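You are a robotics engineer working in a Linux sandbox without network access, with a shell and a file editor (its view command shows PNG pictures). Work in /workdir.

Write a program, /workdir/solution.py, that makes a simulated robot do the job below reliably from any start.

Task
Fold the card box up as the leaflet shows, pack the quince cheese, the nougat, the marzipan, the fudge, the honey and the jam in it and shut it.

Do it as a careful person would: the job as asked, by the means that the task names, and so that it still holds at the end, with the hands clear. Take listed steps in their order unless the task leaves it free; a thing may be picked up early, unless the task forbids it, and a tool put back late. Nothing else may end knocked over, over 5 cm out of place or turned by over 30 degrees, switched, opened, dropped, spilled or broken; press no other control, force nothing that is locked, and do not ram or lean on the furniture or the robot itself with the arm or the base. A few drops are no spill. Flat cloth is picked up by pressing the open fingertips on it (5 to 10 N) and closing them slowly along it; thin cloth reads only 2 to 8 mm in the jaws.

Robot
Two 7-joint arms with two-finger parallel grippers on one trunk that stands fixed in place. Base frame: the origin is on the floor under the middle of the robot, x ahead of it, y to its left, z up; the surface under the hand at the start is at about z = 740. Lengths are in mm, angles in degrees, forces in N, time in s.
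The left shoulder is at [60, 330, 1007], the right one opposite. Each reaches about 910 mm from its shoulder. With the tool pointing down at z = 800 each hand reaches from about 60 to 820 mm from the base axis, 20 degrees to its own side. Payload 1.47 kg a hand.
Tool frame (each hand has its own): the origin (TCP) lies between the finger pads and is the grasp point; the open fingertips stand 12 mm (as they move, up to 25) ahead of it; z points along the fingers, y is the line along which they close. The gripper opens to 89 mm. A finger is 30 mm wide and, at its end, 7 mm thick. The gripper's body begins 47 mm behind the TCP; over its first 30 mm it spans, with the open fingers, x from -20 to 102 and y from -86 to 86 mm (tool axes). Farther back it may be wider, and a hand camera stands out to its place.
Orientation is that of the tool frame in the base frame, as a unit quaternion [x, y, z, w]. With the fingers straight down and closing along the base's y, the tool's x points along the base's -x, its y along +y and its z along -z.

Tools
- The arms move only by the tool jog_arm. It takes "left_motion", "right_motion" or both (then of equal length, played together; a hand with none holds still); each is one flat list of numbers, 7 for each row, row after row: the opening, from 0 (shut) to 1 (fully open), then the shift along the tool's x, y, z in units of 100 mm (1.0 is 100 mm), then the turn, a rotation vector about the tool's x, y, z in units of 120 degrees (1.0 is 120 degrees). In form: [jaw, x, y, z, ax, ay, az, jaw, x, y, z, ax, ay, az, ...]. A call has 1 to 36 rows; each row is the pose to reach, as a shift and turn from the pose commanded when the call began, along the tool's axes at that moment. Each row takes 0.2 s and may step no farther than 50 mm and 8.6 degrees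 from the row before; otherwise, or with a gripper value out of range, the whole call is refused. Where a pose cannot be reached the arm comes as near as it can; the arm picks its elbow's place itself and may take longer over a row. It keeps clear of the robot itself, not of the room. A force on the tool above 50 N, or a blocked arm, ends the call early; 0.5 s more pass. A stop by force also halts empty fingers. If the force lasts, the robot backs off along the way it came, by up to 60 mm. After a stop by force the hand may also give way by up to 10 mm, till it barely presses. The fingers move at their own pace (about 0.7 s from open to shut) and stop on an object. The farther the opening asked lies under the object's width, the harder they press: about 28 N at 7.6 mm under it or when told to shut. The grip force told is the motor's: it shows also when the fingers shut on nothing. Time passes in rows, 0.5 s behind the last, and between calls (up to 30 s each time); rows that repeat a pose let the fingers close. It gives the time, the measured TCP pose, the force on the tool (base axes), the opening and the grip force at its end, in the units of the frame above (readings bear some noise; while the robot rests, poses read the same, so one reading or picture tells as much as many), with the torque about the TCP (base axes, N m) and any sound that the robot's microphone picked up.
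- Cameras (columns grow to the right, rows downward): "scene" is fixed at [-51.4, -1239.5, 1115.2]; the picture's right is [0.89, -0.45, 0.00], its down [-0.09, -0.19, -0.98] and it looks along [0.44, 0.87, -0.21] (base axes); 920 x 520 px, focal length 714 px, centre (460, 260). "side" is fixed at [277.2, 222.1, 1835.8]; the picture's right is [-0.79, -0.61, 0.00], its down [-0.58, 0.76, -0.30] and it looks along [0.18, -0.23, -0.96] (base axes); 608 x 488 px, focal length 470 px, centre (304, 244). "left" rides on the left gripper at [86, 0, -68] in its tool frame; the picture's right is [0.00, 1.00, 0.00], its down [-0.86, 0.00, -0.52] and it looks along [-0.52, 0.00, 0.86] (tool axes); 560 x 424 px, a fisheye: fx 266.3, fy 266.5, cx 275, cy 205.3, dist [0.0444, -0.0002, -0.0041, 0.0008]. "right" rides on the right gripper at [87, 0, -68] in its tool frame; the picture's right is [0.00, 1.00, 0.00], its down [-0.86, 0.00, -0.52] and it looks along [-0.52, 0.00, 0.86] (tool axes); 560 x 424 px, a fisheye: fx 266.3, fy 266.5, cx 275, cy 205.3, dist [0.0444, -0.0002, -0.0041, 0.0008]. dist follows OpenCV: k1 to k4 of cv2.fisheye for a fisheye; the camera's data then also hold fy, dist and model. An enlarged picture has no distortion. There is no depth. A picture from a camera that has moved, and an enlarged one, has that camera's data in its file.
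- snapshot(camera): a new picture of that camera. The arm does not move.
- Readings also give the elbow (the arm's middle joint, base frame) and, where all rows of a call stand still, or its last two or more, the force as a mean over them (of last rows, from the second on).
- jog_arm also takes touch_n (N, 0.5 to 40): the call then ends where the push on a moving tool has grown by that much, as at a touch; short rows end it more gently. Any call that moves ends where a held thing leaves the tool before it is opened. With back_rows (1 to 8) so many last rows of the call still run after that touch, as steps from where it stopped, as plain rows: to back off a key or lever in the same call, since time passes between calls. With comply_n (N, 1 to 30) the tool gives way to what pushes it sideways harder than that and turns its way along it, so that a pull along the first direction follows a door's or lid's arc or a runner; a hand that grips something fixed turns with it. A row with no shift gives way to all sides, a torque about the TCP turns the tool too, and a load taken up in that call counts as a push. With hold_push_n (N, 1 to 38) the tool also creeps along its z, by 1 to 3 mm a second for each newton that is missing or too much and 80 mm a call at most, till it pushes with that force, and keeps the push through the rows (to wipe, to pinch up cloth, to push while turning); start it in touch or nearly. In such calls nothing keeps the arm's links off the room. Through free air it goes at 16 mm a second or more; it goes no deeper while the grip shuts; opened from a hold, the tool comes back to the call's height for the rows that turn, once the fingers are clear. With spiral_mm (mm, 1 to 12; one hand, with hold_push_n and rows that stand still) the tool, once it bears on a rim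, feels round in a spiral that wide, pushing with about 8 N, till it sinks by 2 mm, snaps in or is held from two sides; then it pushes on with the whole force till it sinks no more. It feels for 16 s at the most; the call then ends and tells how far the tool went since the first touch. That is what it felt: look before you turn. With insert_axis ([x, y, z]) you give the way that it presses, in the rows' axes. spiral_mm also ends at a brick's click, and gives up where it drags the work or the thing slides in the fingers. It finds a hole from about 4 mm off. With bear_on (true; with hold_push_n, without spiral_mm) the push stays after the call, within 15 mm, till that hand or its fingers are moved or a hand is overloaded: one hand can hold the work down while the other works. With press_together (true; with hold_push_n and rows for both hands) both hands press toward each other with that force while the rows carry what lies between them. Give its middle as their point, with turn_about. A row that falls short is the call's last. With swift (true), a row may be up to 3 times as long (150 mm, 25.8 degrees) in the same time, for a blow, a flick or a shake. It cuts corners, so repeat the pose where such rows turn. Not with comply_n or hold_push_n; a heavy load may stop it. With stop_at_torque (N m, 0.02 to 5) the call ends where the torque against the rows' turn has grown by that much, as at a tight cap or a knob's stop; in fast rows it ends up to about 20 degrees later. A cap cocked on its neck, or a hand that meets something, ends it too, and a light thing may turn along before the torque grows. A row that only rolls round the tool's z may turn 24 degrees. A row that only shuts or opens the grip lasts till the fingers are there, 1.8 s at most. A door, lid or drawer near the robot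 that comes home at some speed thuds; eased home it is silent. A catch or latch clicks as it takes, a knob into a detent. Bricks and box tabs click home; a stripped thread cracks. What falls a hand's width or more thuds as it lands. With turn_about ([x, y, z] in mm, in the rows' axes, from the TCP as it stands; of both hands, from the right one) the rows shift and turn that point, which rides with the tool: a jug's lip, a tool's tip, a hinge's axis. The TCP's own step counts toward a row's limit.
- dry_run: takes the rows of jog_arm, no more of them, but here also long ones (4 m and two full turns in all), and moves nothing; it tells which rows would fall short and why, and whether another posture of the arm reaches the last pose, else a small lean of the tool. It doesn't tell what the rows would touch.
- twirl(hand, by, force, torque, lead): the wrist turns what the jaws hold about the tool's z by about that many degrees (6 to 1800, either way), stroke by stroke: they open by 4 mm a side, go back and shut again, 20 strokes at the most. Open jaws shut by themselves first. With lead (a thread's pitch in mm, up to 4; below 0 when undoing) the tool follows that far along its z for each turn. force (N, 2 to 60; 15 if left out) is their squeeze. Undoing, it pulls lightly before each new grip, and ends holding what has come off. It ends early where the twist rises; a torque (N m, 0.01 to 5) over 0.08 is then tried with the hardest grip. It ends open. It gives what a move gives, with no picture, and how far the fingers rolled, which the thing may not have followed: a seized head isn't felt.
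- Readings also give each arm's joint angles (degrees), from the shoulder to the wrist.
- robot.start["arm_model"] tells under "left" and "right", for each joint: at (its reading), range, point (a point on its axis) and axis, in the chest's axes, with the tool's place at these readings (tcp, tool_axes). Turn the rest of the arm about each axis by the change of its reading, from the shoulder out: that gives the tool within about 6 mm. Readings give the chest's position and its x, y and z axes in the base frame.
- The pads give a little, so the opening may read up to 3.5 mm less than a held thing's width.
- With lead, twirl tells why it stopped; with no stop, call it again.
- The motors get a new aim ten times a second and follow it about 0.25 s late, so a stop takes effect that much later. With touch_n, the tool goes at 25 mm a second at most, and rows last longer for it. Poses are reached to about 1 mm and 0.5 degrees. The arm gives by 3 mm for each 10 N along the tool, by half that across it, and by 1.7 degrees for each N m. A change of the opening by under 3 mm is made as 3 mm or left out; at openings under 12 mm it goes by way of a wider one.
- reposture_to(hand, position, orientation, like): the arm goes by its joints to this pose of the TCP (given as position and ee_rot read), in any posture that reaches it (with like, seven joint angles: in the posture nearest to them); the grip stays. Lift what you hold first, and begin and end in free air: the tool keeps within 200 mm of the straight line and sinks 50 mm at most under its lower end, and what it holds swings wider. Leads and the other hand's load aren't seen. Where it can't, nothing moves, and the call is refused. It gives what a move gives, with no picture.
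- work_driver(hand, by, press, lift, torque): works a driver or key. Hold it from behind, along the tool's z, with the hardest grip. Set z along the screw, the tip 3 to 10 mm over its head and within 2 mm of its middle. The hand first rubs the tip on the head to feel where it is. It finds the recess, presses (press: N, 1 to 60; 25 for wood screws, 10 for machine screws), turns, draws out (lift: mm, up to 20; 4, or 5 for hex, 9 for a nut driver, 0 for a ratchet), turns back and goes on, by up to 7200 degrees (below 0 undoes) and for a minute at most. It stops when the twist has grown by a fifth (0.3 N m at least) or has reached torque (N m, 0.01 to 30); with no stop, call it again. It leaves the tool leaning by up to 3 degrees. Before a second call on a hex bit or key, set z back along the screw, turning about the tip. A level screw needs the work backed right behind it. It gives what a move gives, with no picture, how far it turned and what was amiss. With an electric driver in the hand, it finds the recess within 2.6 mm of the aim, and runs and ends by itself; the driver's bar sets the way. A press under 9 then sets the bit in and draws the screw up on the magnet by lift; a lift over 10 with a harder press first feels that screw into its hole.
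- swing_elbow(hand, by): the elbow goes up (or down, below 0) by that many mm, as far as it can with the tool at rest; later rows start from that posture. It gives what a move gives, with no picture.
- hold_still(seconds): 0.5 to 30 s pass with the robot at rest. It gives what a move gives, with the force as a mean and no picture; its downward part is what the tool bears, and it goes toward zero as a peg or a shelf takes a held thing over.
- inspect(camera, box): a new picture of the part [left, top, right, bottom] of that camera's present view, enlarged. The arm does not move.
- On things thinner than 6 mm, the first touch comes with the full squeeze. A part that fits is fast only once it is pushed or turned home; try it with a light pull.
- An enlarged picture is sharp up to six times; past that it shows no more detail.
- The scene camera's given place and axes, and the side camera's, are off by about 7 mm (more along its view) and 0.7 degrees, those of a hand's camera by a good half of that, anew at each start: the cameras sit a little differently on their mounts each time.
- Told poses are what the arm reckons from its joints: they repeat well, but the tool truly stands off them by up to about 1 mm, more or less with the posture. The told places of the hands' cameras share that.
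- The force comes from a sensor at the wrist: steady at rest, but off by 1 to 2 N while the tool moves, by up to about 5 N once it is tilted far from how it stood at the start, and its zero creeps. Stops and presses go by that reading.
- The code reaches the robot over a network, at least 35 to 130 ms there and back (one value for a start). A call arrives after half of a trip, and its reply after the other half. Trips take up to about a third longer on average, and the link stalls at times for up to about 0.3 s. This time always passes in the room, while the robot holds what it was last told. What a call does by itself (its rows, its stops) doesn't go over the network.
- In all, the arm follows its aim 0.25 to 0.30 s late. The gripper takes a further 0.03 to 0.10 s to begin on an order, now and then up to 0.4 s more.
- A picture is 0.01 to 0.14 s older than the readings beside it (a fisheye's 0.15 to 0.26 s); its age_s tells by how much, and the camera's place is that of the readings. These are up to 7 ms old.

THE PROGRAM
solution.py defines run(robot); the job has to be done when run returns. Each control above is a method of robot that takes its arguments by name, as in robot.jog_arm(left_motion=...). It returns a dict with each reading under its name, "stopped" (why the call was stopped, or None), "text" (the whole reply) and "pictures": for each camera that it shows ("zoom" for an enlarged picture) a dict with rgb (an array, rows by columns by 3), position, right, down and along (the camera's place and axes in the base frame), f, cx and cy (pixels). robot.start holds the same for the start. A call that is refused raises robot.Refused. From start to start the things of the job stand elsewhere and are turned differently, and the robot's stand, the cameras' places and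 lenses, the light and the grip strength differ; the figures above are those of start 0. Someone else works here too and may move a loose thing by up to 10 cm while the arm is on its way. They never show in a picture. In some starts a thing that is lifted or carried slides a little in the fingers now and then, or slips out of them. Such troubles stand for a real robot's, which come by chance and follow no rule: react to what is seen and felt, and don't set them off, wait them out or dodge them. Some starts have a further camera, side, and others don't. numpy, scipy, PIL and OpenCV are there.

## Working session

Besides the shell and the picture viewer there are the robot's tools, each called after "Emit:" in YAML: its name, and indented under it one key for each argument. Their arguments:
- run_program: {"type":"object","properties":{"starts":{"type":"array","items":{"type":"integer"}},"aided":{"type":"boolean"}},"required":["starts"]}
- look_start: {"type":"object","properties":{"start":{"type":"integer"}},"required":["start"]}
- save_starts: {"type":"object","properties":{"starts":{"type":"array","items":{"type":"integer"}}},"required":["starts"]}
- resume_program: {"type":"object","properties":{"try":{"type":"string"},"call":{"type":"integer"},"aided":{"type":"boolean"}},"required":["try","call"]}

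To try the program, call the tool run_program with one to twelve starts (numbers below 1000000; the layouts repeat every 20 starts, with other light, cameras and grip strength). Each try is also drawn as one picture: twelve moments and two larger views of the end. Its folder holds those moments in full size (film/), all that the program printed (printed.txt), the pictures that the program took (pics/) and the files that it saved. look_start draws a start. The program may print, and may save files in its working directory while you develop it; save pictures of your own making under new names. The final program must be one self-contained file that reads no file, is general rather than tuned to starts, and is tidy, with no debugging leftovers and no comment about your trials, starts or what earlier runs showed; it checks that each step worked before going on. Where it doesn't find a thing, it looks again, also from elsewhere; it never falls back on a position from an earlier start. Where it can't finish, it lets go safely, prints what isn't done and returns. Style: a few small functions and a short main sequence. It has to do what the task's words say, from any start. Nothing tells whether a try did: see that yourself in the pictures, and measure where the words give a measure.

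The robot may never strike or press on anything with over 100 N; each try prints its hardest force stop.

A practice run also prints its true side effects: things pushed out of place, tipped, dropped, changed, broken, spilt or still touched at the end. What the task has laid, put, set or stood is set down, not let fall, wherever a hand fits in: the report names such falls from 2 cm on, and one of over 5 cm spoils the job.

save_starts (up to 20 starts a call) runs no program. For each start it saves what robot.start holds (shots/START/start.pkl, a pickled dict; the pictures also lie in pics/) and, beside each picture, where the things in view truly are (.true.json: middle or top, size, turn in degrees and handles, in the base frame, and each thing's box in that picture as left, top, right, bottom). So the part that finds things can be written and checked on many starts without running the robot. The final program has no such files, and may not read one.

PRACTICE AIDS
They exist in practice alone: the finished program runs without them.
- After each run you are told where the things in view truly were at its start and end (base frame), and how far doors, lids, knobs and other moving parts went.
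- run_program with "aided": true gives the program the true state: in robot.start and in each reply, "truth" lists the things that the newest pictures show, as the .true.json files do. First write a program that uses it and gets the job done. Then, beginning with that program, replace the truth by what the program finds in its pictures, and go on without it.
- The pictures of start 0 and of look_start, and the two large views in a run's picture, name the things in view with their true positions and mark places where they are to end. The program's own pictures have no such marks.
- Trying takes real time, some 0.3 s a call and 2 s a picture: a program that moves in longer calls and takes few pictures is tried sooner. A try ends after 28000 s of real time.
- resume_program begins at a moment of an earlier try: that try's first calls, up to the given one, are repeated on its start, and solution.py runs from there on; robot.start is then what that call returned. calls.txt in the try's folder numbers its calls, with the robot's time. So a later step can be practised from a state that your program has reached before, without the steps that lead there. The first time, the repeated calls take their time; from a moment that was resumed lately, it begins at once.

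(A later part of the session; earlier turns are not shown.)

```bash
cd /workdir && cat src/b_vision.py
```

```text
# ---------------------------------------------------------------- the card

def card_panels():
    """Each panel's parent, a point of its crease, the way it extends from there, and its flat outline."""
    def both_sides(*half):
        return list(half) + [(-u, v) for u, v in reversed(half)]

    panels = {
        'base': (None, (0, 0), V, both_sides((106.5, -91.5), (106.5, 91.5))),
        'front': ('base', (0, -91.5), -V, both_sides((106.5, -91.5), (106.5, -142.6))),
        'rim': ('front', (0, -142.6), -V, both_sides((104, -142.6), (104, -149.6))),
        'inner': ('rim', (0, -149.6), -V,
                  both_sides((104, -149.6), (101, -198), (76, -198), (76, -201), (42, -201), (42, -198))),
        'back': ('base', (0, 91.5), V, both_sides((106.5, 91.5), (106.5, 142.5))),
        'lid': ('back', (0, 142.5), V, both_sides((102, 142.5), (102, 315.5))),
        'flap': ('lid', (0, 315.5), V, both_sides((97.5, 315.5), (85.5, 359))),
    }
    ear = [(109, 88), (155.6, 88), (155.6, 127), (145.5, 147), (109, 147)]
    wing = [(102, 149.5), (117, 155.5), (133, 174), (144.5, 197), (144.5, 293), (102, 309)]
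    for s in (1, -1):
        panels['side', s] = ('base', (s * 106.5, 0), s * U,
                             [(s * 106.5, -88), (s * 157.6, -88), (s * 157.6, 88), (s * 106.5, 88)])
        panels['wing', s] = ('lid', (s * 102, 0), s * U, [(s * u, v) for u, v in wing])
        for e in (1, -1):
            panels['ear', s, e] = (('side', s), (0, e * 88), e * V, [(s * u, e * v) for u, v in ear])
    return panels


def along_edges(outline, step=5):
    """Points round an outline, and the direction of the edge at each."""
    corners = np.array(outline, float)
    points, directions = [], []
    for a, b in zip(corners, np.roll(corners, -1, axis=0)):
        count = int(np.ceil(np.linalg.norm(b - a) / step))
        points += [a + (b - a) * k / count for k in range(count)]
        directions += [(b - a) / np.linalg.norm(b - a)] * count
    return np.pad(points, ((0, 0), (0, 1))), np.pad(directions, ((0, 0), (0, 1)))


PANELS = card_panels()
EDGES = {name: along_edges(panel[3]) for name, panel in PANELS.items()}
CARD = 3.0


def card_faces(box, slide=0.0):
    """The outlines of all panels' faces in the base frame; `slide` moves each point along its edge."""
    placed, faces = {None: (np.eye(3), np.zeros(3))}, []
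    for name, (parent, crease, out, _) in PANELS.items():
        crease = vec(*crease, CARD / 2)
        fold = turned(np.cross(out, Z) * box.folds.get(name, 0))
        axes, shift = placed[parent]
        axes, shift = placed[name] = axes @ fold, shift + axes @ (crease - fold @ crease)
        points, directions = EDGES[name]
        faces += [(points + slide * directions + Z * z) @ axes.T + shift for z in (0, CARD)]
    return [box.at(face) for face in faces]


# ---------------------------------------------------------------- seeing

@dataclass
class Camera:
    """How a hand camera truly sits (shift and turn in its own axes) and how it sees the table's colour."""
    mount: np.ndarray = field(default_factory=lambda: np.zeros(6))
    table_tint: np.ndarray = None


class Picture:
    def __init__(self, data, camera):
        self.data, self.camera = data, camera
        smooth = cv2.GaussianBlur(data['rgb'].astype(np.float32), (0, 0), 0.7) + 2
        red, green, blue = np.log(smooth).transpose(2, 0, 1)
        tint = np.dstack([red - blue, 2 * green - red - blue, np.log(smooth.mean(axis=2))])
        if camera.table_tint is None:
            camera.table_tint = np.median(tint[(tint[..., 0] < -0.02) & (tint[..., 2] > 3.9)], axis=0)
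        self.warm, self.green, self.light = (tint - camera.table_tint).transpose(2, 0, 1)
        self.lit = self.light > -1.1
        self.table = self.lit & (self.warm < 0.15) & (abs(self.green) < 0.15)
        self.brown = self.warm + 6 * np.minimum(cv2.GaussianBlur(self.green, (0, 0), 1), 0)
        self.card = self.lit * np.clip((self.brown - 0.33) / 0.25, -1, 1)

    def pixels(self, points, mount=None):
        mount = self.camera.mount if mount is None else mount
        data = self.data
        axes = np.column_stack([data['right'], data['down'], data['along']])
        x, y, z = np.moveaxis(((points - data['position']) @ axes - mount[:3]) @ turned(mount[3:]), -1, 0)
        radius = np.hypot(x, y) + 1e-9
        angle = np.arctan2(radius, z)
        scale = angle * np.polyval([*data['dist'][::-1], 1], angle ** 2) / radius
        return np.stack([data['cx'] + data['f'] * x * scale, data['cy'] + data['fy'] * y * scale], axis=-1)

    def covered(self, faces, zoom=1):
        """The part of the picture that these outlines fill."""
        mask = np.zeros(np.multiply(self.lit.shape, zoom), np.uint8)
        for face in faces:
            corners = ((self.pixels(face) + 0.5) * zoom - 0.5) * 16
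            cv2.fillPoly(mask, [corners.round().astype(np.int32)], 1, shift=4)
        return mask


def sample(image, pixels, outside=0):
    pixels = pixels.astype(np.float32)
    return cv2.remap(image.astype(np.float32), pixels[..., 0], pixels[..., 1], cv2.INTER_LINEAR, borderValue=outside)


def card_edges(picture, box, reach):
    """Where the card ends near the box's expected outline: point numbers, pixels, normals, number sought."""
    faces = card_faces(box)
    mask = picture.covered(faces, zoom=4)
    spots = picture.pixels(np.vstack(faces))
    normals = (picture.pixels(np.vstack(card_faces(box, 1.0))) - spots) @ [[0, 1], [-1, 0]]
    normals /= np.linalg.norm(normals, axis=1, keepdims=True) + 1e-9

    def across(steps):
        return spots[:, None] + normals[:, None] * np.asarray(steps)[:, None]

    normals[sample(mask, across([2]) * 4 + 1.5)[:, 0] > 0.5] *= -1
    inside = sample(mask, across([-4, -1, 0.6, 2, 5]) * 4 + 1.5, 0.5)
    on_outline = (abs(inside - [1, 1, 0, 0, 0]) < 0.4).all(axis=1)
    steps = np.arange(-reach - 3, reach + 4.0)
    brown = sample(np.where(picture.lit, picture.brown, np.nan), across(steps), np.nan)
    before, after = brown[:, 3:-4], brown[:, 4:-3]
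    crossing = (brown[:, :-7] > 0.45) & (before >= 0.33) & (after < 0.33) & (brown[:, 7:] < 0.2)
    nearest = np.where(crossing, abs(steps[3:-4] + 0.5), np.inf).argmin(axis=1)
    found = np.flatnonzero(on_outline & crossing.any(axis=1))
    before, after = before[found, nearest[found]], after[found, nearest[found]]
    offsets = steps[3:-4][nearest[found]] + (before - 0.33) / (before - after)
    sought = (on_outline & np.isfinite(brown).all(axis=1)).sum()
    return found, spots[found] + normals[found] * offsets[:, None], normals[found], sought


def fit_card(pictures, box, loose=(), cameras=(), reaches=(14, 6, 3, 2)):
    """Fits the box's place, the creases named in `loose` and the mounts of `cameras` to the card's outline.

    Returns the box and the share of its outline that was seen there.
    """
    def unpack(x):
        folds = {name: box.folds.get(name, 0) + turn for name, turn in zip(loose, x[3:])}
        mounts = dict(zip(map(id, cameras), x[3 + len(loose):].reshape(-1, 6)))
        return replace(box, origin=box.origin + [x[0], x[1], 0], yaw=box.yaw + x[2]).folded(folds), mounts

    def misfit(x):
        guess, mounts = unpack(x)
        points = np.vstack(card_faces(guess))
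        errors = [((picture.pixels(points[found], mounts.get(id(picture.camera))) - spots) * normals).sum(axis=1)
                  for picture, (found, spots, normals, _) in zip(pictures, edges)]
        return np.concatenate([*errors, x / spread])

    spread = np.array([30, 30, 10] + [10] * len(loose) + [2, 2, 2, 0.2, 0.2, 0.2] * len(cameras))
    x = np.concatenate([np.zeros(3 + len(loose)), *[camera.mount for camera in cameras]])
    for reach in reaches:
        edges = [card_edges(picture, unpack(x)[0], reach) for picture in pictures]
        x = least_squares(misfit, x, loss='soft_l1', f_scale=reach / 6, x_scale=spread, max_nfev=12).x
        for camera in cameras:
            camera.mount = unpack(x)[1][id(camera)]
    return unpack(x)[0], sum(len(edge[0]) for edge in edges) / (sum(edge[3] for edge in edges) + 20)


def grid(centre, span, step):
    """A level square of points; rows run along x, columns along y."""
    steps = np.arange(-round(span / step), round(span / step) + 1) * step
    return centre + np.stack(np.meshgrid(steps, steps, [0.0], indexing='ij'), axis=-1)[:, :, 0]


def disc(radius):
    return cv2.getStructuringElement(cv2.MORPH_ELLIPSE, (2 * radius + 1,) * 2)


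def stencil(mask, ring):
    """Weights that add up to 1 on the mask and to -1 on a ring round it."""
    inside = (mask > 0.5).astype(np.float32)
    outside = cv2.dilate(inside, disc(ring)) - inside
    return inside / (inside.sum() + 1), outside / (outside.sum() + 1)


def best_shift(scores, step):
    place = np.unravel_index(scores.argmax(), scores.shape)
    return scores.max(), vec(*(np.array(place) - len(scores) // 2) * step, 0)


def search_card(pictures, box, span, turn):
    """The box's rough place, within `span` mm and `turn` degrees of where it was expected."""
    near, wide = grid(box.origin, 420, 6), grid(box.origin, 420 + span, 6)
    views = [(picture, picture.pixels(near), sample(picture.card, picture.pixels(wide)))
             for picture in pictures]
    guesses = []
    for yaw in box.yaw + np.arange(-turn, turn + 1, 4):
        faces, scores = card_faces(replace(box, yaw=yaw)), 0
        for picture, pixels, seen in views:
            inside, ring = stencil(sample(picture.covered(faces), pixels), 4)
            scores = scores + cv2.matchTemplate(seen, inside - ring, cv2.TM_CCORR)
        guesses.append((*best_shift(scores, 6), yaw))
    _, shift, yaw = max(guesses, key=lambda guess: guess[0])
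    return replace(box, origin=box.origin + shift, yaw=yaw)


def likeliest_fold(pictures, box, crease):
    """The angle of that crease at which the box covers most card and least else; in doubt, the expected one."""
    def agreement(angle):
        faces = card_faces(box.folded({crease: angle}))
        seen = sum((picture.card * picture.covered(faces)).sum() for picture in pictures)
        return seen - 2 * abs(angle - box.folds.get(crease, 0))

    return max(range(0, 121, 5), key=agreement)


# ---------------------------------------------------------------- the sweets

BLOCK, BAR, TIN = (56, 44, 20), (72, 30, 18), (48, 48, 22)
# Size; tint against the table's (warmest, least green, most green); place (u, v) and heading in the box.
SWEETS = {
    'quince cheese': (BLOCK, (1.33, -0.14, 0.08), (56, 44, 90)),
    'marzipan': (BAR, (0.40, -0.08, 0.62), (-8, 38, 90)),
    'nougat': (BAR, (0.35, -0.02, 0.02), (-62, 38, 90)),
    'fudge': (BLOCK, (1.25, -0.05, 0.67), (-62, -38, 90)),
    'honey': (TIN, (0.80, 0.00, 0.30), (3, -38, 90)),
    'jam': (TIN, (0.34, -1.34, -0.03), (61, -38, 0)),
}


def footprint(size):
    if size == TIN:
        return np.array([(*cos_sin(angle), 0) for angle in range(0, 360, 15)]) * size[0] / 2
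    return along_edges(np.array([(1, 1), (1, -1), (-1, -1), (-1, 1)]) * size[:2] / 2, 8)[0]


def foreground(picture, box):
    """1 where neither table nor the box's card shows, -1 where one of them does, 0 where it is too dark to tell."""
    on_box = cv2.dilate(picture.covered(card_faces(box)), np.ones((7, 7))) > 0
    contrast = np.hypot(np.maximum(picture.warm, 0), picture.green)
    contrast[on_box] = np.minimum(contrast, np.hypot((picture.warm - 0.7) * 0.7, (picture.green - 0.06) * 1.3))[on_box]
    contrast *= picture.lit | (picture.green < -0.6)
    thing = contrast > np.maximum(0.17, 0.42 * cv2.dilate(contrast, disc(3)))
    thing = cv2.morphologyEx(thing.astype(np.uint8), cv2.MORPH_CLOSE, disc(2))
    for outline in cv2.findContours(thing, cv2.RETR_LIST, cv2.CHAIN_APPROX_SIMPLE)[0]:
        if cv2.contourArea(outline) < 6000:
            cv2.fillPoly(thing, [outline], 1)
    return np.where(cv2.morphologyEx(thing, cv2.MORPH_OPEN, disc(2)), 1.0, np.where(picture.lit, -1.0, 0.0))


def match_shape(picture, things, spot, size):
    """Fits a sweet of this size that stands near `spot`: how well it fits, its frame and its tint."""
    step, top = 1.25, spot + Z * size[2]
    seen = sample(things, picture.pixels(grid(top, 80, step)))
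    eye = picture.data['position'] - top
    half, fits = round(60 / step), []
    for yaw in [0] if size == TIN else range(0, 180, 4):
        upper = Frame(np.zeros(3), yaw).at(footprint(size))
        lower = eye + (upper - Z * size[2] - eye) * eye[2] / (eye[2] + size[2])
        hull = cv2.convexHull(((np.vstack([upper, lower])[:, 1::-1] / step + half) * 16).astype(np.int32))
        inside, ring = stencil(cv2.fillConvexPoly(np.zeros((2 * half + 1,) * 2), hull, 1, shift=4), 5)
        scores = cv2.matchTemplate(seen, (inside - ring) / 2, cv2.TM_CCORR)
        fits.append((*best_shift(scores, step), yaw, inside > 0))
    score, shift, yaw, inside = max(fits, key=lambda fit: fit[0])
    pixels = picture.pixels(grid(top + shift, 60, step))
    warm, green = sample(picture.warm, pixels)[inside], sample(picture.green, pixels)[inside]
    return score, Frame(spot + shift, yaw), vec(np.percentile(warm, 85), *np.percentile(green, [15, 85]))


def in_box(box, point):
    u, v, _ = box.local(point)
    return 'front' in box.folds and abs(u) < 105 and abs(v) < 88


def spot_sweets(picture, box):
    """The sweets that lie below the camera: for each name, how well it matches and its frame."""
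    things, eye = foreground(picture, box), picture.data['position']
    below = vec(*eye[:2], box.origin[2])
    points = grid(below + Z * 15, 1.1 * (eye - below)[2], 2)
    depth = 2 * cv2.distanceTransform((sample(things, picture.pixels(points)) > 0.5).astype(np.uint8), cv2.DIST_L2, 5)
    depth = cv2.GaussianBlur(depth, (0, 0), 3)
    peaks = (depth == cv2.dilate(depth, np.ones((15, 15)))) & (depth > 7) & (depth < 32)
    found = {}
    for spot in points[peaks]:
        spot = vec(*spot[:2], below[2] + CARD * in_box(box, spot))
        fits = {size: match_shape(picture, things, spot, size) for size in (BLOCK, BAR, TIN)}
        scores = {name: fits[size][0] - 0.4 * np.linalg.norm(fits[size][2] - tint)
                  for name, (size, tint, _) in SWEETS.items()}
        name = max(scores, key=scores.get)
        if scores[name] > max(0.55, found.get(name, [0])[0]):
            found[name] = scores[name], fits[SWEETS[name][0]][1]
    return found
```

```bash
cd /workdir && cat src/c_bench.py src/d_fold.py
```

```text
# ---------------------------------------------------------------- the bench

MAP_STEP = 6
# Each hand's views of the table: fingertip place (x, y toward its own side, z) and yaw.
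SURVEY = [(330, 430, 310, 40), (330, 130, 310, -10), (480, 120, 280, 90), (470, 150, 280, 180),
          (440, 40, 110, 270), (470, 250, 280, 270)]


class Bench:
    """The arms, and what their cameras have seen of the table, the box and the sweets."""

    def __init__(self, robot):
        self.arms = Arms(robot)
        self.cameras = {hand: Camera() for hand in SIDE}
        self.box = Frame(vec(470, -20, 740))
        self.sweets, self.packed = {}, set()
        self.map = grid(self.box.origin, 750, MAP_STEP)
        self.room = self.near = self.far = None

    def place(self, x, y, yaw=0):
        return Frame(vec(x, y, self.box.origin[2]), yaw)

    @property
    def folding_place(self):
        return self.place(min(max(430, self.near + 115), self.far - 200), 0)

    @property
    def creasing_place(self):
        return self.place(self.folding_place.origin[0], -110)

    @property
    def packing_place(self):
        return self.place(max(min(400, self.far - 285), self.near + 80), 20, -90)

    def picture(self, hand):
        self.arms.wait(0.5)
        return Picture(self.arms.robot.snapshot(camera=hand)['pictures'][hand], self.cameras[hand])

    def rest(self, hand, aside=250, z=250):
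        """Takes the hand up and out to its own side, shut, with its camera on the box."""
        place = self.place(min(self.box.origin[0], 500), SIDE[hand] * aside)
        pose = place.pose(Z * z, SIDE[hand] * 270)
        if np.linalg.norm(pose.p - self.arms.aim[hand].p) > 5:
            self.arms.rise(hand, place.origin[2] + 150)
            self.arms.travel(hand, pose)

    def withdraw(self, *place):
        """Rests both hands; the one that holds the card down goes last."""
        first, last = sorted(SIDE, key=lambda hand: -self.arms.aim[hand].push[2])
        if self.arms.presses(last) and self.arms.force(last)[2] < 8:
            self.arms.go({last: self.arms.aim[last]})
        self.rest(first, *place)
        self.rest(last, *place)

    def tour(self, shift=0):
        """Pictures of the whole table."""
        pictures = []
        self.withdraw()
        for hand, side in SIDE.items():
            for x, y, z, yaw in SURVEY:
                if z > 250 or not self.box.folds:
                    self.arms.travel(hand, self.place(x - shift, side * (y + shift), side * yaw).pose(Z * z))
                    pictures.append(self.picture(hand))
            self.rest(hand)
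        return pictures

    def note_sweets(self, pictures, *names):
        """Keeps the best sighting in these pictures of each named sweet, or of all; returns the names seen."""
        best = {}
        for picture in pictures:
            for name, (score, frame) in spot_sweets(picture, self.box).items():
                if name in (names or SWEETS) and score > best.get(name, 0):
                    best[name], self.sweets[name] = score, frame
        return set(best)

    def survey(self):
        """Finds the blank, the sweets and the free table, and learns how the cameras sit."""
        for shift in (0, 30, -30):
            pictures = self.tour(shift)
            rough = search_card(pictures[1::len(SURVEY)], self.box, 260, 64)
            self.box, share = fit_card(pictures, rough, cameras=list(self.cameras.values()))
            if share > 0.6 and self.note_sweets(pictures) == set(SWEETS):
                return self.map_table(pictures)
        raise Failed('the blank and the six sweets were not all found')

    def map_table(self, pictures):
        """Works out each place's distance from the table's edges and the leaflet, and where these stand."""
        faces = card_faces(self.box)
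        top = sum(sample(picture.table | picture.covered(faces), picture.pixels(self.map)) > 0.5 for picture in pictures)
        top = cv2.morphologyEx((top > 0).astype(np.uint8), cv2.MORPH_OPEN, disc(2))
        labels = cv2.connectedComponents(cv2.morphologyEx(top, cv2.MORPH_CLOSE, disc(8)))[1]
        top = (labels == np.bincount(labels[labels > 0]).argmax()).astype(np.uint8)
        inside, outside = (cv2.distanceTransform(mask, cv2.DIST_L2, 5) for mask in (top, 1 - top))
        self.room = MAP_STEP * (inside - outside)
        x, y = self.map[:, 0, 0], self.map[0, :, 1]
        self.near = np.median(x[top.argmax(axis=0)[top.any(axis=0)]])
        self.far = x[top[:, abs(y - 60) < 260].mean(axis=1) > 0.97].max()

    def room_at(self, points):
        return sample(self.room, (points - self.map[0, 0])[None, :, 1::-1] / MAP_STEP, -99)[0]

    def look(self, creases=(), expected=None):
        """Rests the hands and measures where the box is and how far these creases are folded."""
        for place in ((250, 250), (200, 330), (330, 300)):
            self.withdraw(*place)
            pictures = [self.picture(hand) for hand in SIDE]
            guesses = [self.box] + ([replace(expected, folds=self.box.folds)] if expected else [])
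            box, share = max((self.measure(pictures, guess, creases) for guess in guesses), key=lambda fit: fit[1])
            if share > 0.45:
                self.box = box
                return
        raise Failed('the box was not found')

    def measure(self, pictures, guess, creases):
        box = search_card(pictures, guess, 150, 48)
        for crease in list(creases) * min(2, len(creases)):
            box = box.folded({crease: likeliest_fold(pictures, box, crease)})
        return fit_card(pictures, box, loose=list(creases))

    def attempt(self, action, done, creases=(), goal=None):
        """Acts and looks till `done(box)`. The action should leave `creases` at their angles, or the box at `goal`."""
        for _ in range(4):
            try:
                action(self.arms, self.box)
            except Failed as failure:
                print('Interrupted:', failure)
            self.box = self.box.folded(dict(creases))
            self.look(creases, goal)
            if done(self.box):
                self.box = self.box.folded(dict(creases))
                return
        raise Failed('a step did not work in four tries')


# ---------------------------------------------------------------- moving the box

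def feel_table(bench):
    """Touches the blank to learn the table's height."""
    arms, box = bench.arms, bench.box
    arms.travel('right', box.pose((0, -40, 100), -30))
    if not arms.go({'right': box.pose((0, -40, -20), -30)}, touch=3):
        raise Failed('the table was not felt')
    level = arms.measured('right').p[2] - finger_reach(0) - CARD
    bench.box = replace(box, origin=vec(*box.origin[:2], level))


def way_to(box, goal):
    return [box.toward(goal, part) for part in np.linspace(0, 1, 7)[1:]]


def is_at(box, goal):
    return np.linalg.norm(box.origin - goal.origin) < 20 and abs(box.yaw - goal.yaw) < 4


def slide_blank(arms, box, goal):
    """Slides the flat blank with a fingertip of each hand."""
    def tip(hand, frame, z=CARD, force=0):
        spot = (0, 250 if hand == 'left' else -40, z)
        return frame.pose(spot, SIDE[hand] * 60, lean=(0, SIDE[hand] * 8), push=-Z * force)

    for hand in SIDE:
        arms.travel(hand, tip(hand, box, 100))
    arms.go({hand: tip(hand, box, 14) for hand in SIDE})
    arms.go({hand: tip(hand, box, force=10) for hand in SIDE}, 40)
    arms.go({hand: [tip(hand, frame, force=10) for frame in way_to(box, goal)] for hand in SIDE}, 60)
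    arms.go({hand: [tip(hand, goal), tip(hand, goal, 20)] for hand in SIDE}, 40)


def front_grip(box, z=18, opening=0, force=0):
    return box.pose((0, -88, z), opening=opening, push=-Z * force)


def take_front(arms, box, force=0):
    """The right hand pinches the front wall, and presses the box down by it."""
    arms.travel('right', front_grip(box, 110))
    arms.go({'right': [front_grip(box, 80, 36), front_grip(box, 18, 36), *[front_grip(box)] * 4]}, 120)
    if not arms.holds('right'):
        raise Failed('the front wall was missed')
    arms.go({'right': front_grip(box, force=force)})


def slide_box(arms, box, goal):
    take_front(arms, box)
    arms.go({'right': [front_grip(frame) for frame in way_to(box, goal)]}, 60)


# ---------------------------------------------------------------- folding

def pin_down(arms, box, hand, spot, lean, force, yaw=180):
    """Presses the card on the table with shut fingers; returns the pose that does so."""
    def tip(z, push=0):
        return box.pose((*spot, z), yaw, (0, lean), push=-Z * push)

    arms.travel(hand, tip(100))
    arms.go({hand: tip(14)})
    arms.go({hand: [tip(5.5), tip(5.5, 18)]}, 40)
    pin = Pose(arms.measured(hand).p, tip(0).axes, 0, -Z * 24)
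    arms.go({hand: pin})
    pin.push = pin.push * force / max(arms.force(hand)[2], 21)
    arms.go({hand: pin})
    return pin


@dataclass
class Flap:
    """A panel that one hand folds up with its outer finger, while the other hand pins the card down."""
    arms: Arms
    box: Frame
    pin: Pose
    hinge: np.ndarray
    out: np.ndarray
    length: float
    hand: str
    yaw: float
    opening: float = 60

    def pad(self, reach, z, lean=5, push=NO_PUSH, opening=None):
        """The outer finger's pad this far out from the crease and this high."""
        return self.box.pose(self.hinge + self.out * reach + Z * z, self.yaw, self.out[:2] * lean,
                             self.opening if opening is None else opening, self.out, push)

    def behind(self, angle, radius, lean, force):
        """The pad on the back of the panel, which stands at that angle."""
        normal = arc(self.out, angle + 90)
        spot = radius * arc(self.out, angle) + (Z - normal) * CARD / 2
        return self.pad(spot @ self.out, spot[2], lean, force * normal)

    def go(self, way, speed=60):
        """Goes this way, and braces the pinning hand against what it pushes with."""
        pins = [replace(self.pin, push=self.pin.push - 0.6 * pose.push * (1, 1, 0)) for pose in way]
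        self.arms.go({self.hand: way, other_hand(self.hand): pins}, speed)

    def bend(self, *stages, speed=60):
        self.go([self.behind(*stage) for stage in stages], speed)

    def approach(self, stand_off=9):
        self.arms.travel(self.hand, self.pad(self.length + stand_off, 100))
        self.arms.go({self.hand: [self.pad(self.length + stand_off, z) for z in (40, 8)]})

    def lift(self, force, top=75, fade=(1, 0.75, 0.5, 0.25), lag=(0, 2, 6)):
        """Presses on the flat panel's edge, so that friction takes the edge up along its arc."""
        edge = self.pad(self.length, 0, push=-2 * Z - force * self.out)
        self.go([self.pad(self.length + 9, 0, push=-2 * Z), self.pad(self.length, 0, push=-2 * Z), edge], 40)
        offset = (self.arms.measured(self.hand).p - edge.p) @ self.box.axes @ self.out
        way = []
        for angle in [angle for angle in (0, 6, 12, 19, 26, 33, 40, 47, 54, 62, 75) if angle <= top]:
            c, s = cos_sin(angle)
            push = (4 * min(1, angle / 12) * arc(self.out, angle + 90)
                    - force * np.interp(angle, (12, 28, 45, 75), fade) * arc(self.out, angle))
            way.append(self.pad(self.length * c + offset, self.length * s - np.interp(angle, (45, 62, 75), lag), push=push))
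        self.go(way)

    def stand_up(self, angle, force, **lifting):
        """Brings the panel from this angle to nearly upright."""
        self.approach()
        if angle < 30:
            self.lift(force, **lifting)
        else:
            self.bend((angle - 15, self.length - 6, 5, 0), (75, self.length - 8, 5, 4))


def fold_side(arms, box, s):
    """Folds a side wall far over, so that it springs back to upright."""
    pin = pin_down(arms, box, 'left', (-s * 66, 35), 22, 30, 100 - s * 55)
    side = Flap(arms, box, pin, vec(s * 106.5, -10, 0), s * U, 51.5, 'right', -90)
    side.stand_up(box.folds.get(('side', s), 0), 18)
    side.bend((90, 38, 8, 6), (110, 38, 14, 6), (131, 40, 20, 6))
    side.bend((140, 42, 16, 14), (147, 42, 14, 14), speed=40)
    arms.wait(2)
    side.bend((147, 42, 14, 9))
    arms.wait(5)
    side.bend((130, 42, 14, 5), (105, 40, 12, 3), (75, 45, 8, 0), (55, 48, 8, 0), speed=80)


def fold_ear(arms, box, hand, s, e, angle, seconds):
    """Sweeps an ear in with shut fingers, then opens them astride the side wall and bends the ear far over."""
    def sweep(angle, radius, z=7):
        c, n = cos_sin(angle)
        along, inward = vec(-s * n, e * c, 0), vec(-s * c, -e * n, 0)
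        tip = vec(s * 106.5, e * 88, z) + radius * along - 16.5 * inward
        return box.pose(tip, e * (90 - s * (90 - max(angle, 0))), -8 * inward[:2])

    def astride(u, v, opening, z=20):
        return box.pose((s * u, e * (v + 15), z), e * 90, opening=opening, pad=-s * U)

    u, v = vec(106.5, 88) + vec(*cos_sin(angle)) @ [[1.5, 34], [-34, 1.5]]
    arms.travel(hand, sweep(-35, 46, 110))
    arms.go({hand: sweep(-35, 46)})
    arms.go({hand: [sweep(-10, 46), sweep(15, 46), sweep(35, 44), sweep(60, 36), sweep(80, 28, 9),
                    astride(82, 90, 10, 14), astride(84, 90, 25, 18), astride(84, 90, 38), astride(86, 80, 38),
                    astride(86, 78, 26), astride(88, 62, 23), astride(u, v, 111 - u)]}, 80)
    arms.wait(seconds)
    arms.go({hand: [astride(86, 70, 25), astride(86, 88, 25), astride(86, 112, 25), astride(86, 112, 25, 110)]}, 80)
    arms.go({hand: [astride(86, 112, 0, 110)] * 2})


def fold_front_ear(arms, box, s):
    pin_down(arms, box, 'left', (0, 60), 28, 28)
    fold_ear(arms, box, 'right', s, -1, 148, 2)


def fold_back_ear(arms, box, s):
    take_front(arms, box, 15)
    fold_ear(arms, box, 'left', s, 1, 160, 8)


def fold_inner_wall(arms, box):
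    """Creases the front's inner wall beforehand, so that it will roll over the wall."""
    pin = pin_down(arms, box, 'left', (0, 60), 28, 32)
    inner = Flap(arms, box, pin, vec(0, -143.5, 0), -V, 53.5, 'right', 180, 86)
    inner.stand_up(box.folds.get('rim', 0), 20, fade=(1, 0.45, 0.2, 0), lag=(0, 1, 4))
    inner.bend((90, 38, 8, 5), (110, 38, 14, 5), (128, 40, 20, 5))
    arms.wait(4)
    inner.bend((100, 40, 12, 3), (65, 45, 8, 0), (45, 48, 8, 0), speed=80)


def roll_front(arms, box):
    """Stands the front wall up, rolls its inner wall over the ears and presses the tabs into their slots."""
    def span(outer, inner, z, lean, push):
        """The outer finger `outer` mm inside the crease, the inner one at `inner` and height z."""
        c, s = cos_sin(lean)
        return wall.pad(-outer, z - (inner - outer) * s / c, lean, vec(0, *push), (inner - outer) / c)

    pin = pin_down(arms, box, 'left', (0, 60), 28, 32)
    wall = Flap(arms, box, pin, vec(0, -91.5, 0), -V, 55, 'right', 180, 86)
    angle = box.folds.get('front', 0)
    if angle < 30:
        wall.approach(40)
        wall.lift(18, top=62)
    else:
        wall.approach(55 * cos_sin(angle)[0] - 38)
        wall.bend((angle - 10, 36, 5, 0), (70, 44, 8, 4))
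    wall.go([wall.pad(15, 46, 12, vec(0, 5, 1)), wall.pad(5, 44, 20, 5 * V),
             *[wall.pad(5, 44, lean, 4 * V) for lean in (32, 45, 58)],
             *[wall.pad(5, 44, 58, 4 * V, opening) for opening in (76, 68, 68, 68, 68)]])
    for stage in ((-5, 34, 82, 44, (3, 0)), (-5, 36, 70, 33, (3, -2)), (-5, 35, 60, 24, (2, -4)),
                  (-4, 32, 50, 14, (2, -5)), (-3, 25, 38, 4, (2, -5)), (-2, 16, 26, 0, (1, -3))):
        wall.go([span(*stage)], 40)
    press_tabs(arms, box)


def press_tabs(arms, box):
    """Pinches the double wall low down, draws it up a little and eases off, till the tabs click home."""
    def go(*stages):
        arms.go({'right': [box.pose((0, inward - 91.5, z), 180, opening=opening, pad=-V)
                           for inward, z, opening in stages]}, 30)

    clicks = arms.clicks
    go((-3, 20, 27), (-3, 12, 31), (-3, 8, 31), *[(-2, 8, 22)] * 2, *[(0, 9, 14)] * 2, *[(3, 10, 8)] * 2)
    for _ in range(4):
        go(*[(3, 10, 0)] * 3, *[(3, 13, 0)] * 2, *[(3, 17, 0)] * 2, (3, 12, 0))
        go(*[(-4, 12, 14)] * 3, *[(-6, 12, 18)] * 2)
        if arms.clicks > clicks:
            break
    go(*[(-12, 14, 30)] * 2)


def fold_wing(arms, box, s):
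    pin = pin_down(arms, box, 'right', (-s * 55, 200), -25, 29)
    wing = Flap(arms, box, pin, vec(s * 102, 245, 0), s * U, 42.5, 'left', 270)
    wing.stand_up(box.folds.get(('wing', s), 0), 21)
    wing.bend((90, 29, 15, 5), (112, 29, 15, 8))
    arms.wait(2)
    wing.bend((100, 29, 15, 2), (80, 29, 15, 2), (45, 33, 12, 0), speed=80)


def fold_flap(arms, box):
    """Lifts the lid's flap, then bends it far over with shut fingers, so that it springs back to just past upright."""
    def shut_behind(angle, force=0, radius=35):
        normal = arc(V, angle + 90)
        tip = flap.hinge + radius * arc(V, angle) + (Z - normal) * CARD / 2 + 15 * V
        return box.pose(tip, 270, (0, 8), push=force * normal)

    pin = pin_down(arms, box, 'right', (0, 185), -30, 33)
    flap = Flap(arms, box, pin, vec(0, 315.5, 0), V, 43, 'left', 180)
    flap.stand_up(box.folds.get('flap', 0), 24)
    flap.bend((90, 32, 15, 5), (112, 32, 15, 8))
    flap.bend((100, 32, 15, 2), (80, 32, 15, 2), (45, 34, 12, 0), speed=80)
    arms.rise('left', box.origin[2] + 110)
    beside = shut_behind(20, radius=52)
    arms.go({'left': [beside.shifted(70 * Z), beside]})
    flap.go([shut_behind(angle, 3) for angle in range(45, 155, 20)] + [shut_behind(165, 6)])
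    arms.wait(7)
    flap.go([shut_behind(angle) for angle in (145, 125, 105, 85, 70)], 100)


def raise_lid(arms, box):
    """Lifts the lid by its flap, then pushes it over from below, so that the back wall stays well up."""
    hinge = vec(0, 91.5, CARD / 2)

    def at_flap(angle, opening, up=16, pull=0):
        tip = hinge + 224 * arc(V, angle) + up * arc(V, angle + 97)
        return box.pose(tip, 180, (0, -angle - 7), opening, push=pull * (arc(V, angle) + 0.4 * arc(V, angle + 90)))

    def under(tip, lean=50):
        return box.pose(tip, 180, (0, lean), 86, V)

    take_front(arms, box, 15)
    start = box.folds.get('back', 0)
    if start < 10:
        arms.travel('left', at_flap(0, 0, 110))
        arms.go({'left': [at_flap(0, 30, 80), at_flap(0, 30), *[at_flap(0, 0)] * 4]})
        if not arms.holds('left'):
            raise Failed('the flap was missed')
        arms.go({'left': [at_flap(angle, 0, pull=3) for angle in range(8, 49, 8)]}, 120)
        arms.wait(3)
        arms.go({'left': [*[at_flap(angle, 0) for angle in (38, 30, 22, 14)], *[at_flap(14, 40)] * 3, at_flap(14, 40, 55)]}, 150)
    else:
        arms.travel('left', under((0, 380, 200), 10))
    arms.go({'left': [under((0, 360, 100), 10), under((0, 350, 40), 45), under((0, 335, 14), 45), under((0, 298, 14), 45)]})
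    arms.go({'left': [*[under(hinge + 207 * arc(V, angle), 45) for angle in range(14, 45, 10)],
                      *[under(hinge + 205 * arc(V, angle)) for angle in range(54, 95, 10)],
                      under(hinge + 203 * arc(V, 105))]}, 120)
    arms.wait(7)
    arms.go({'left': [*[under(hinge + 205 * arc(V, angle)) for angle in range(95, 54, -10)],
                      under(hinge + 290 * arc(V, 50)), box.pose((0, 360, 220), 180, (0, 10), 60)]}, 150)


def crease(bench, action, name, expected, least, *which):
    """Folds one crease, till it rests at `least` degrees or more."""
    bench.attempt(lambda arms, box: action(arms, box, *which), lambda box: box.folds[name] >= least, {name: expected})


def slide(bench, action, goal):
    if not is_at(bench.box, goal):
        bench.attempt(lambda arms, box: action(arms, box, goal), lambda box: is_at(box, goal), goal=goal)


def latch_front(bench):
    wall = dict.fromkeys(['front', 'rim', 'inner'], 90)
    bench.attempt(roll_front, lambda box: box.folds['front'] > 80 and box.folds['rim'] + box.folds['inner'] > 150, wall)
    bench.box = bench.box.folded(dict.fromkeys(bench.box.folds, 90))


def fold_tray(bench):
    for s in (1, -1):
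        crease(bench, fold_side, ('side', s), 86, 76, s)
    for s in (1, -1):
        crease(bench, fold_front_ear, ('ear', s, -1), 80, 45, s)
    crease(bench, fold_inner_wall, 'rim', 65, 45)
    latch_front(bench)
    for s in (1, -1):
        crease(bench, fold_back_ear, ('ear', s, 1), 93, 45, s)


def fold_lid(bench):
    slide(bench, slide_box, bench.creasing_place)
    for s in (1, -1):
        crease(bench, fold_wing, ('wing', s), 63, 50, s)
    crease(bench, fold_flap, 'flap', 97, 88)
    bench.attempt(raise_lid, lambda box: box.folds['back'] >= 25, {'back': 37, 'lid': 6})
    slide(bench, slide_box, bench.packing_place)
```

```bash
cd /workdir && cat src/e_pack.py
```

```text
# ---------------------------------------------------------------- moving the sweets

OVER_SWEETS, OVER_WALLS = 38, 72
WALLS = along_edges([(105, -83), (105, 90), (-105, 90), (-105, -83)])[0]


@dataclass
class Grasp:
    """A hand on a sweet: the sweet's frame turned to the hand's yaw, the hand's lean, and the width that it spans."""
    name: str
    hand: str
    frame: Frame
    lean: float
    width: float

    @property
    def lengthwise(self):
        return self.width > SWEETS[self.name][0][1]

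    def pose(self, z=9, slack=-5, frame=None):
        return (frame or self.frame).pose(Z * z, lean=(self.lean, 0), opening=min(self.width + slack, OPEN))


def distances(points, others):
    """From each point to the nearest of the others, seen from above."""
    others = np.reshape(others, (-1, 3))
    return np.linalg.norm(points[..., None, :2] - others[:, :2], axis=-1).min(axis=-1, initial=999)


def finger_room(bench, grasp):
    """The gap between the open fingers and the other sweets or the box's walls."""
    fingers = [(u, side * (grasp.width / 2 + v), 0) for u in (-15, 0, 15) for v in (7, 14, 21) for side in (1, -1)]
    others = [frame.at(footprint(SWEETS[other][0]) * part)
              for other, frame in bench.sweets.items() if other != grasp.name for part in (1, 0.7)]
    if 'front' in bench.box.folds:
        others.append(bench.box.at(WALLS))
    return distances(grasp.frame.at(fingers), np.vstack(others)).min()


def awkwardness(bench, grasp):
    pose = grasp.pose()
    wrist = np.linalg.norm((pose.p - 250 * pose.axes[:, 2])[:2] - shoulder(grasp.hand))
    body = pose.p + np.array([(95, 0, -60), (0, 65, -50), (0, -65, -50), (-50, 0, -110)]) @ pose.axes.T
    u, v, _ = bench.box.local(body).T
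    near_lid = np.clip(np.minimum(v - 110, 160 - abs(u)), 0, 50) * ('back' in bench.box.folds)
    near_leaflet = np.clip(10 - bench.room_at(body), 0, 50) * (body[:, 0] > bench.far - 20)
    turn = wrist_angle(grasp.hand, pose)
    return (20 * max(0, 10 - finger_room(bench, grasp)) + 3 * max(0, wrist - 660, 235 - wrist) + sum(near_lid + near_leaflet)
            + abs(grasp.lean) + 30 * grasp.lengthwise + abs(turn + 110) / 10 + 999 * (abs(turn) > 160))


def best_grasp(bench, name):
    sweet, size = bench.sweets[name], SWEETS[name][0]
    hand = 'left' if sweet.origin[1] > 0 else 'right'
    grasps = [Grasp(name, hand, replace(sweet, yaw=sweet.yaw + turn), lean, size[turn % 180 == 0])
              for turn in range(0, 360, 15 if size == TIN else 90) for lean in (0, -20, 20)]
    return min(grasps, key=lambda grasp: awkwardness(bench, grasp))


def sight(bench, name):
    """Hovers over the sweet, looking again and from elsewhere till it is seen right below the hand."""
    for misses in range(5):
        grasp = best_grasp(bench, name)
        bench.rest(other_hand(grasp.hand))
        for z in (110, 260):
            bench.arms.travel(grasp.hand, grasp.pose(z))
            seen = name in bench.note_sweets([bench.picture(grasp.hand)], name)
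            if seen:
                break
        else:
            bench.note_sweets(bench.tour(15 * misses))
        hand, grasp = grasp.hand, best_grasp(bench, name)
        if seen and z == 110 and grasp.hand == hand and distances(bench.arms.aim[hand].p, grasp.pose(z).p) < 25:
            return grasp
    raise Failed(f'the {name} was not found')


def pick(bench, name):
    arms, grasp = bench.arms, sight(bench, name)
    hand, boxed = grasp.hand, in_box(bench.box, grasp.frame.origin)
    arms.go({hand: arms.swing(hand, grasp.pose(90, 16)) + [grasp.pose(60 if boxed else 32, 16)]})
    arms.go({hand: grasp.pose(9, 16)}, touch=4)
    z = max(9, grasp.frame.local(arms.aim[hand].p)[2] - grasp.frame.local(grasp.pose(0, 16).p)[2])
    arms.go({hand: [grasp.pose(z)] * 4})
    if not arms.holds(hand) or abs(arms.measured(hand).opening - grasp.width) > 5:
        raise Failed(f'the {name} was not gripped squarely')
    carry(bench, grasp, grasp.pose(OVER_WALLS if boxed else OVER_SWEETS))
    return grasp


def carry(bench, grasp, way, touch=None):
    """Carries the sweet, and keeps note of where it would be if it slipped."""
    arms = bench.arms
    try:
        arms.go({grasp.hand: way}, 150, touch, carrying=True)
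    finally:
        bench.sweets[grasp.name] = bench.place(*arms.measured(grasp.hand).p[:2], grasp.frame.yaw + 90 * grasp.lengthwise)
    if not arms.holds(grasp.hand):
        raise Failed(f'the {grasp.name} slipped out')


def set_down(bench, grasp, spot):
    """Lowers the sweet till it stands, and lets go; tells whether it came down as far as it should."""
    arms, hand = bench.arms, grasp.hand
    carry(bench, grasp, grasp.pose(5, frame=spot), touch=3)
    if arms.measured(hand).p[2] > grasp.pose(20, frame=spot).p[2]:
        return False
    arms.go({hand: [replace(arms.sent[hand], opening=grasp.width + 6)] * 3 + [grasp.pose(90, 6, spot)]})
    bench.sweets[grasp.name] = replace(spot, yaw=spot.yaw + 90 * grasp.lengthwise)
    return True


def swept_card(bench):
    """Points of the card on its way to where it is needed next."""
    goal = bench.packing_place if bench.box.folds else bench.folding_place
    return np.vstack([face[::3] for frame in [bench.box, *way_to(bench.box, goal)] for face in card_faces(frame)[::2]])


def side_room(points):
    """How far these points are outside the strip that the hands and the card need."""
    return np.maximum(points[..., 1] - 410, -280 - points[..., 1])


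def doorway(bench, grasp, yaw):
    """Where a hand crosses the side wall, in front of the lid: the place outside and the place inside."""
    return [Frame(bench.box.at((-SIDE[grasp.hand] * u, -30, CARD)), yaw) for u in (190, 60)]


def free_spot(bench, grasp):
    """Free table well to the side, within the hand's reach."""
    spots = bench.map[::2, ::2].reshape(-1, 3)
    spots = spots[(SIDE[grasp.hand] * spots[:, 1] > 200) & (bench.room_at(spots) > 30)]
    reach = np.linalg.norm(spots[:, :2] - shoulder(grasp.hand), axis=1)
    others = [frame.origin for other, frame in bench.sweets.items() if other != grasp.name]
    margins = [2 * (bench.room_at(spots) - 55), side_room(spots) - 20, reach - 260, 2 * (600 - reach),
               3 * (distances(spots, swept_card(bench)) - 60), 3 * (distances(spots, others) - 100)]
    x, y, _ = spots[np.argmax(np.minimum(margins, 0).sum(axis=0) - distances(spots, grasp.frame.origin) / 20)]
    return bench.place(x, y, SIDE[grasp.hand] * 90)


def park(bench, grasp):
    """Sets the held sweet down well to the side."""
    arms, spot = bench.arms, free_spot(bench, grasp)
    if in_box(bench.box, arms.aim[grasp.hand].p):
        outside, _ = doorway(bench, grasp, bench.box.yaw + 90)
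        lifted = arms.aim[grasp.hand].shifted(Z * (grasp.pose(OVER_WALLS, frame=outside).p - arms.aim[grasp.hand].p))
        carry(bench, grasp, lifted)
        carry(bench, grasp, arms.swing(grasp.hand, grasp.pose(OVER_WALLS, frame=outside)))
    carry(bench, grasp, arms.swing(grasp.hand, grasp.pose(OVER_SWEETS, frame=spot)))
    if not set_down(bench, grasp, spot):
        raise Failed(f'there was no room for the {grasp.name}')


def put_in(bench, grasp):
    """Carries the held sweet in over the side wall and sets it in its place."""
    arms, box, (u, v, heading) = bench.arms, bench.box, SWEETS[grasp.name][2]
    spot = Frame(box.at((u, v, CARD)), box.yaw + heading + 180 * (heading == 0 and grasp.hand == 'left'))
    outside, inside = doorway(bench, grasp, spot.yaw)
    if in_box(box, grasp.frame.origin):
        way = arms.swing(grasp.hand, grasp.pose(OVER_WALLS, frame=spot))
    else:
        way = arms.swing(grasp.hand, grasp.pose(OVER_SWEETS, frame=outside))
        way += [grasp.pose(z, frame=frame) for z, frame in ((OVER_WALLS, outside), (OVER_WALLS, inside), (OVER_SWEETS, inside))]
    carry(bench, grasp, way + [grasp.pose(OVER_SWEETS, frame=spot)])
    if set_down(bench, grasp, spot):
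        bench.packed.add(grasp.name)
    else:
        park(bench, grasp)


def move_sweet(bench, name, packing):
    """One try at moving a sweet aside or into the box; a sweet that is awkward to hold goes aside first."""
    arms = bench.arms
    try:
        grasp = pick(bench, name)
        (put_in if packing and not grasp.lean and not grasp.lengthwise else park)(bench, grasp)
    except Failed as failure:
        print('Interrupted:', failure)
        for hand in filter(arms.holds, SIDE):
            arms.go({hand: arms.aim[hand].shifted(Z * (bench.box.origin[2] + 27 - arms.aim[hand].p[2]))}, touch=3)
        bench.withdraw()


def make_room(bench):
    for _ in range(16):
        card, grasps = swept_card(bench), [best_grasp(bench, name) for name in SWEETS]
        grasps = [grasp for grasp in grasps if side_room(grasp.frame.origin) < 0
                  or distances(grasp.frame.origin, card) < 50 or finger_room(bench, grasp) < 8]
        if not grasps:
            return
        move_sweet(bench, min(grasps, key=lambda grasp: awkwardness(bench, grasp)).name, False)
    raise Failed('the sweets could not be moved aside')


def count_in(bench):
    """Looks into the box from above, and all over the table if a sweet doesn't show."""
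    bench.arms.travel('left', bench.box.pose((0, 60, 170), 90))
    if bench.note_sweets([bench.picture('left')]) != set(SWEETS):
        bench.note_sweets(bench.tour())
    bench.packed = {name for name, sweet in bench.sweets.items() if in_box(bench.box, sweet.origin)}


def pack(bench):
    for _ in range(24):
        move_sweet(bench, next(name for name in SWEETS if name not in bench.packed), True)
        bench.look()
        if len(bench.packed) == len(SWEETS):
            count_in(bench)
        if len(bench.packed) == len(SWEETS):
            return
    raise Failed('these are still outside: ' + ', '.join(set(SWEETS) - bench.packed))


# ---------------------------------------------------------------- shutting the lid

# By the lid's slope: the hand's tilt, its heading back from sideways, its roll, and its opening.
CRADLES = np.array([(44, 55, 20, 12, 55), (70, 50, 20, 18, 42), (90, 45, 20, 25, 36), (110, 45, 20, 32, 34),
                    (135, 40, 20, 48, 37), (160, 38, 15, 62, 42), (180, 30, 0, 90, 50)], float)


def finger_surface(opening, side):
    return np.array([(x, side * (opening / 2 + outer * min(13.5, 7 + back * 0.55)), finger_reach(opening) - back)
                     for x in (-15, 0, 15) for outer in (0, 1) for back in range(50)])


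def cradle(box, back, lid, along, aside=96, gap=0, wider=0):
    """Both hands astride the lid's edges, `along` mm from its crease: one finger on the lid, one on the wing."""
    slope = back + lid
    tilt, heading, roll, opening = (np.interp(slope, CRADLES[:, 0], column) for column in CRADLES.T[1:])
    opening += wider
    z = -arc(vec(*cos_sin(heading), 0), 90 - tilt)
    y = turned(-z * roll) @ np.cross(z, Z) / cos_sin(tilt)[1]
    axes, lid_axes = np.column_stack([np.cross(y, z), y, z]), turned(U * slope)
    on_lid, on_wing = (finger_surface(opening, side) @ axes.T @ lid_axes for side in (1, -1))
    offset = (vec(98 + 0.8 * wider, along, 0) - on_wing[on_wing[:, 0].argmin()]) * (1, 1, 0)
    height = -CARD / 2 - gap - on_lid[on_lid[:, 0] + offset[0] < 103.5, 2].max()
    p = vec(0, 91.5, CARD / 2) + 51 * arc(V, back) + lid_axes @ (offset + (aside - 98, 0, height))
    mirror = np.diag([-1.0, 1, 1])
    return {'right': Pose(box.at(p), box.axes @ axes * (-1, -1, 1), opening),
            'left': Pose(box.at(mirror @ p), box.axes @ mirror @ axes * (-1, 1, 1), opening)}


def shut_lid(arms, box):
    """Swings the lid over with the wings squeezed in, and lets them and the flap slide down inside the walls."""
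    def go(speed, *stages, **options):
        poses = [cradle(box, *stage, **options) for stage in stages]
        arms.go({hand: [pose[hand] for pose in poses] for hand in SIDE}, speed)

    back, lid = box.folds['back'], box.folds['lid']
    for hand, side in SIDE.items():
        arms.travel(hand, box.pose((-side * 240, 100, 170), 90 + side * 250, (-side * 25, 0)))
    go(200, (back, lid, 105, 160, 8))
    go(80, (back, lid, 105, 120, 6), (back, lid, 105, 112, 2))
    go(80, *[(angle, lid + more, *rest) for angle, more, *rest in
             ((50, 2, 125, 112), (62, 4, 142, 108), (62, 4, 142), (75, 7, 134)) if angle > back])
    go(80, (87, lid + 11, 126), *[stage for stage in ((88, 26, 119), (88, 36, 113), (88, 48, 110), (88, 60, 110), (88, 72, 110))
                                  if stage[1] > lid + 11])
    go(30, *[(88, 72, 110)] * 3, wider=25)
    go(40, (88, 80, 110), (90, 90, 110), wider=25)
    arms.go({hand: arms.aim[hand].shifted(10 * (Z - SIDE[hand] * box.axes @ U)) for hand in SIDE})


def shut(bench):
    bench.look(['back', 'lid'])
    bench.attempt(shut_lid, lambda box: box.folds['back'] > 82 and box.folds['back'] + box.folds['lid'] > 174,
                  dict.fromkeys(['back', 'lid', ('wing', 1), ('wing', -1)], 90))


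# ---------------------------------------------------------------- the job

def prepare(bench):
    bench.survey()
    feel_table(bench)
    make_room(bench)
    bench.look()
    slide(bench, slide_blank, bench.folding_place)


def run(robot):
    bench = Bench(robot)
    steps = [(prepare, 'making room'), (fold_tray, 'folding the tray'), (fold_lid, 'folding the lid'),
             (pack, 'packing the sweets'), (shut, 'shutting the box')]
    for number, (step, _) in enumerate(steps):
        try:
            step(bench)
        except Failed as failure:
            print(f'Stopped, because {failure}. Not done:', ', '.join(name for _, name in steps[number:]))
            with suppress(Failed):
                bench.withdraw()
            return
    print('The box is folded, packed and shut.')
```

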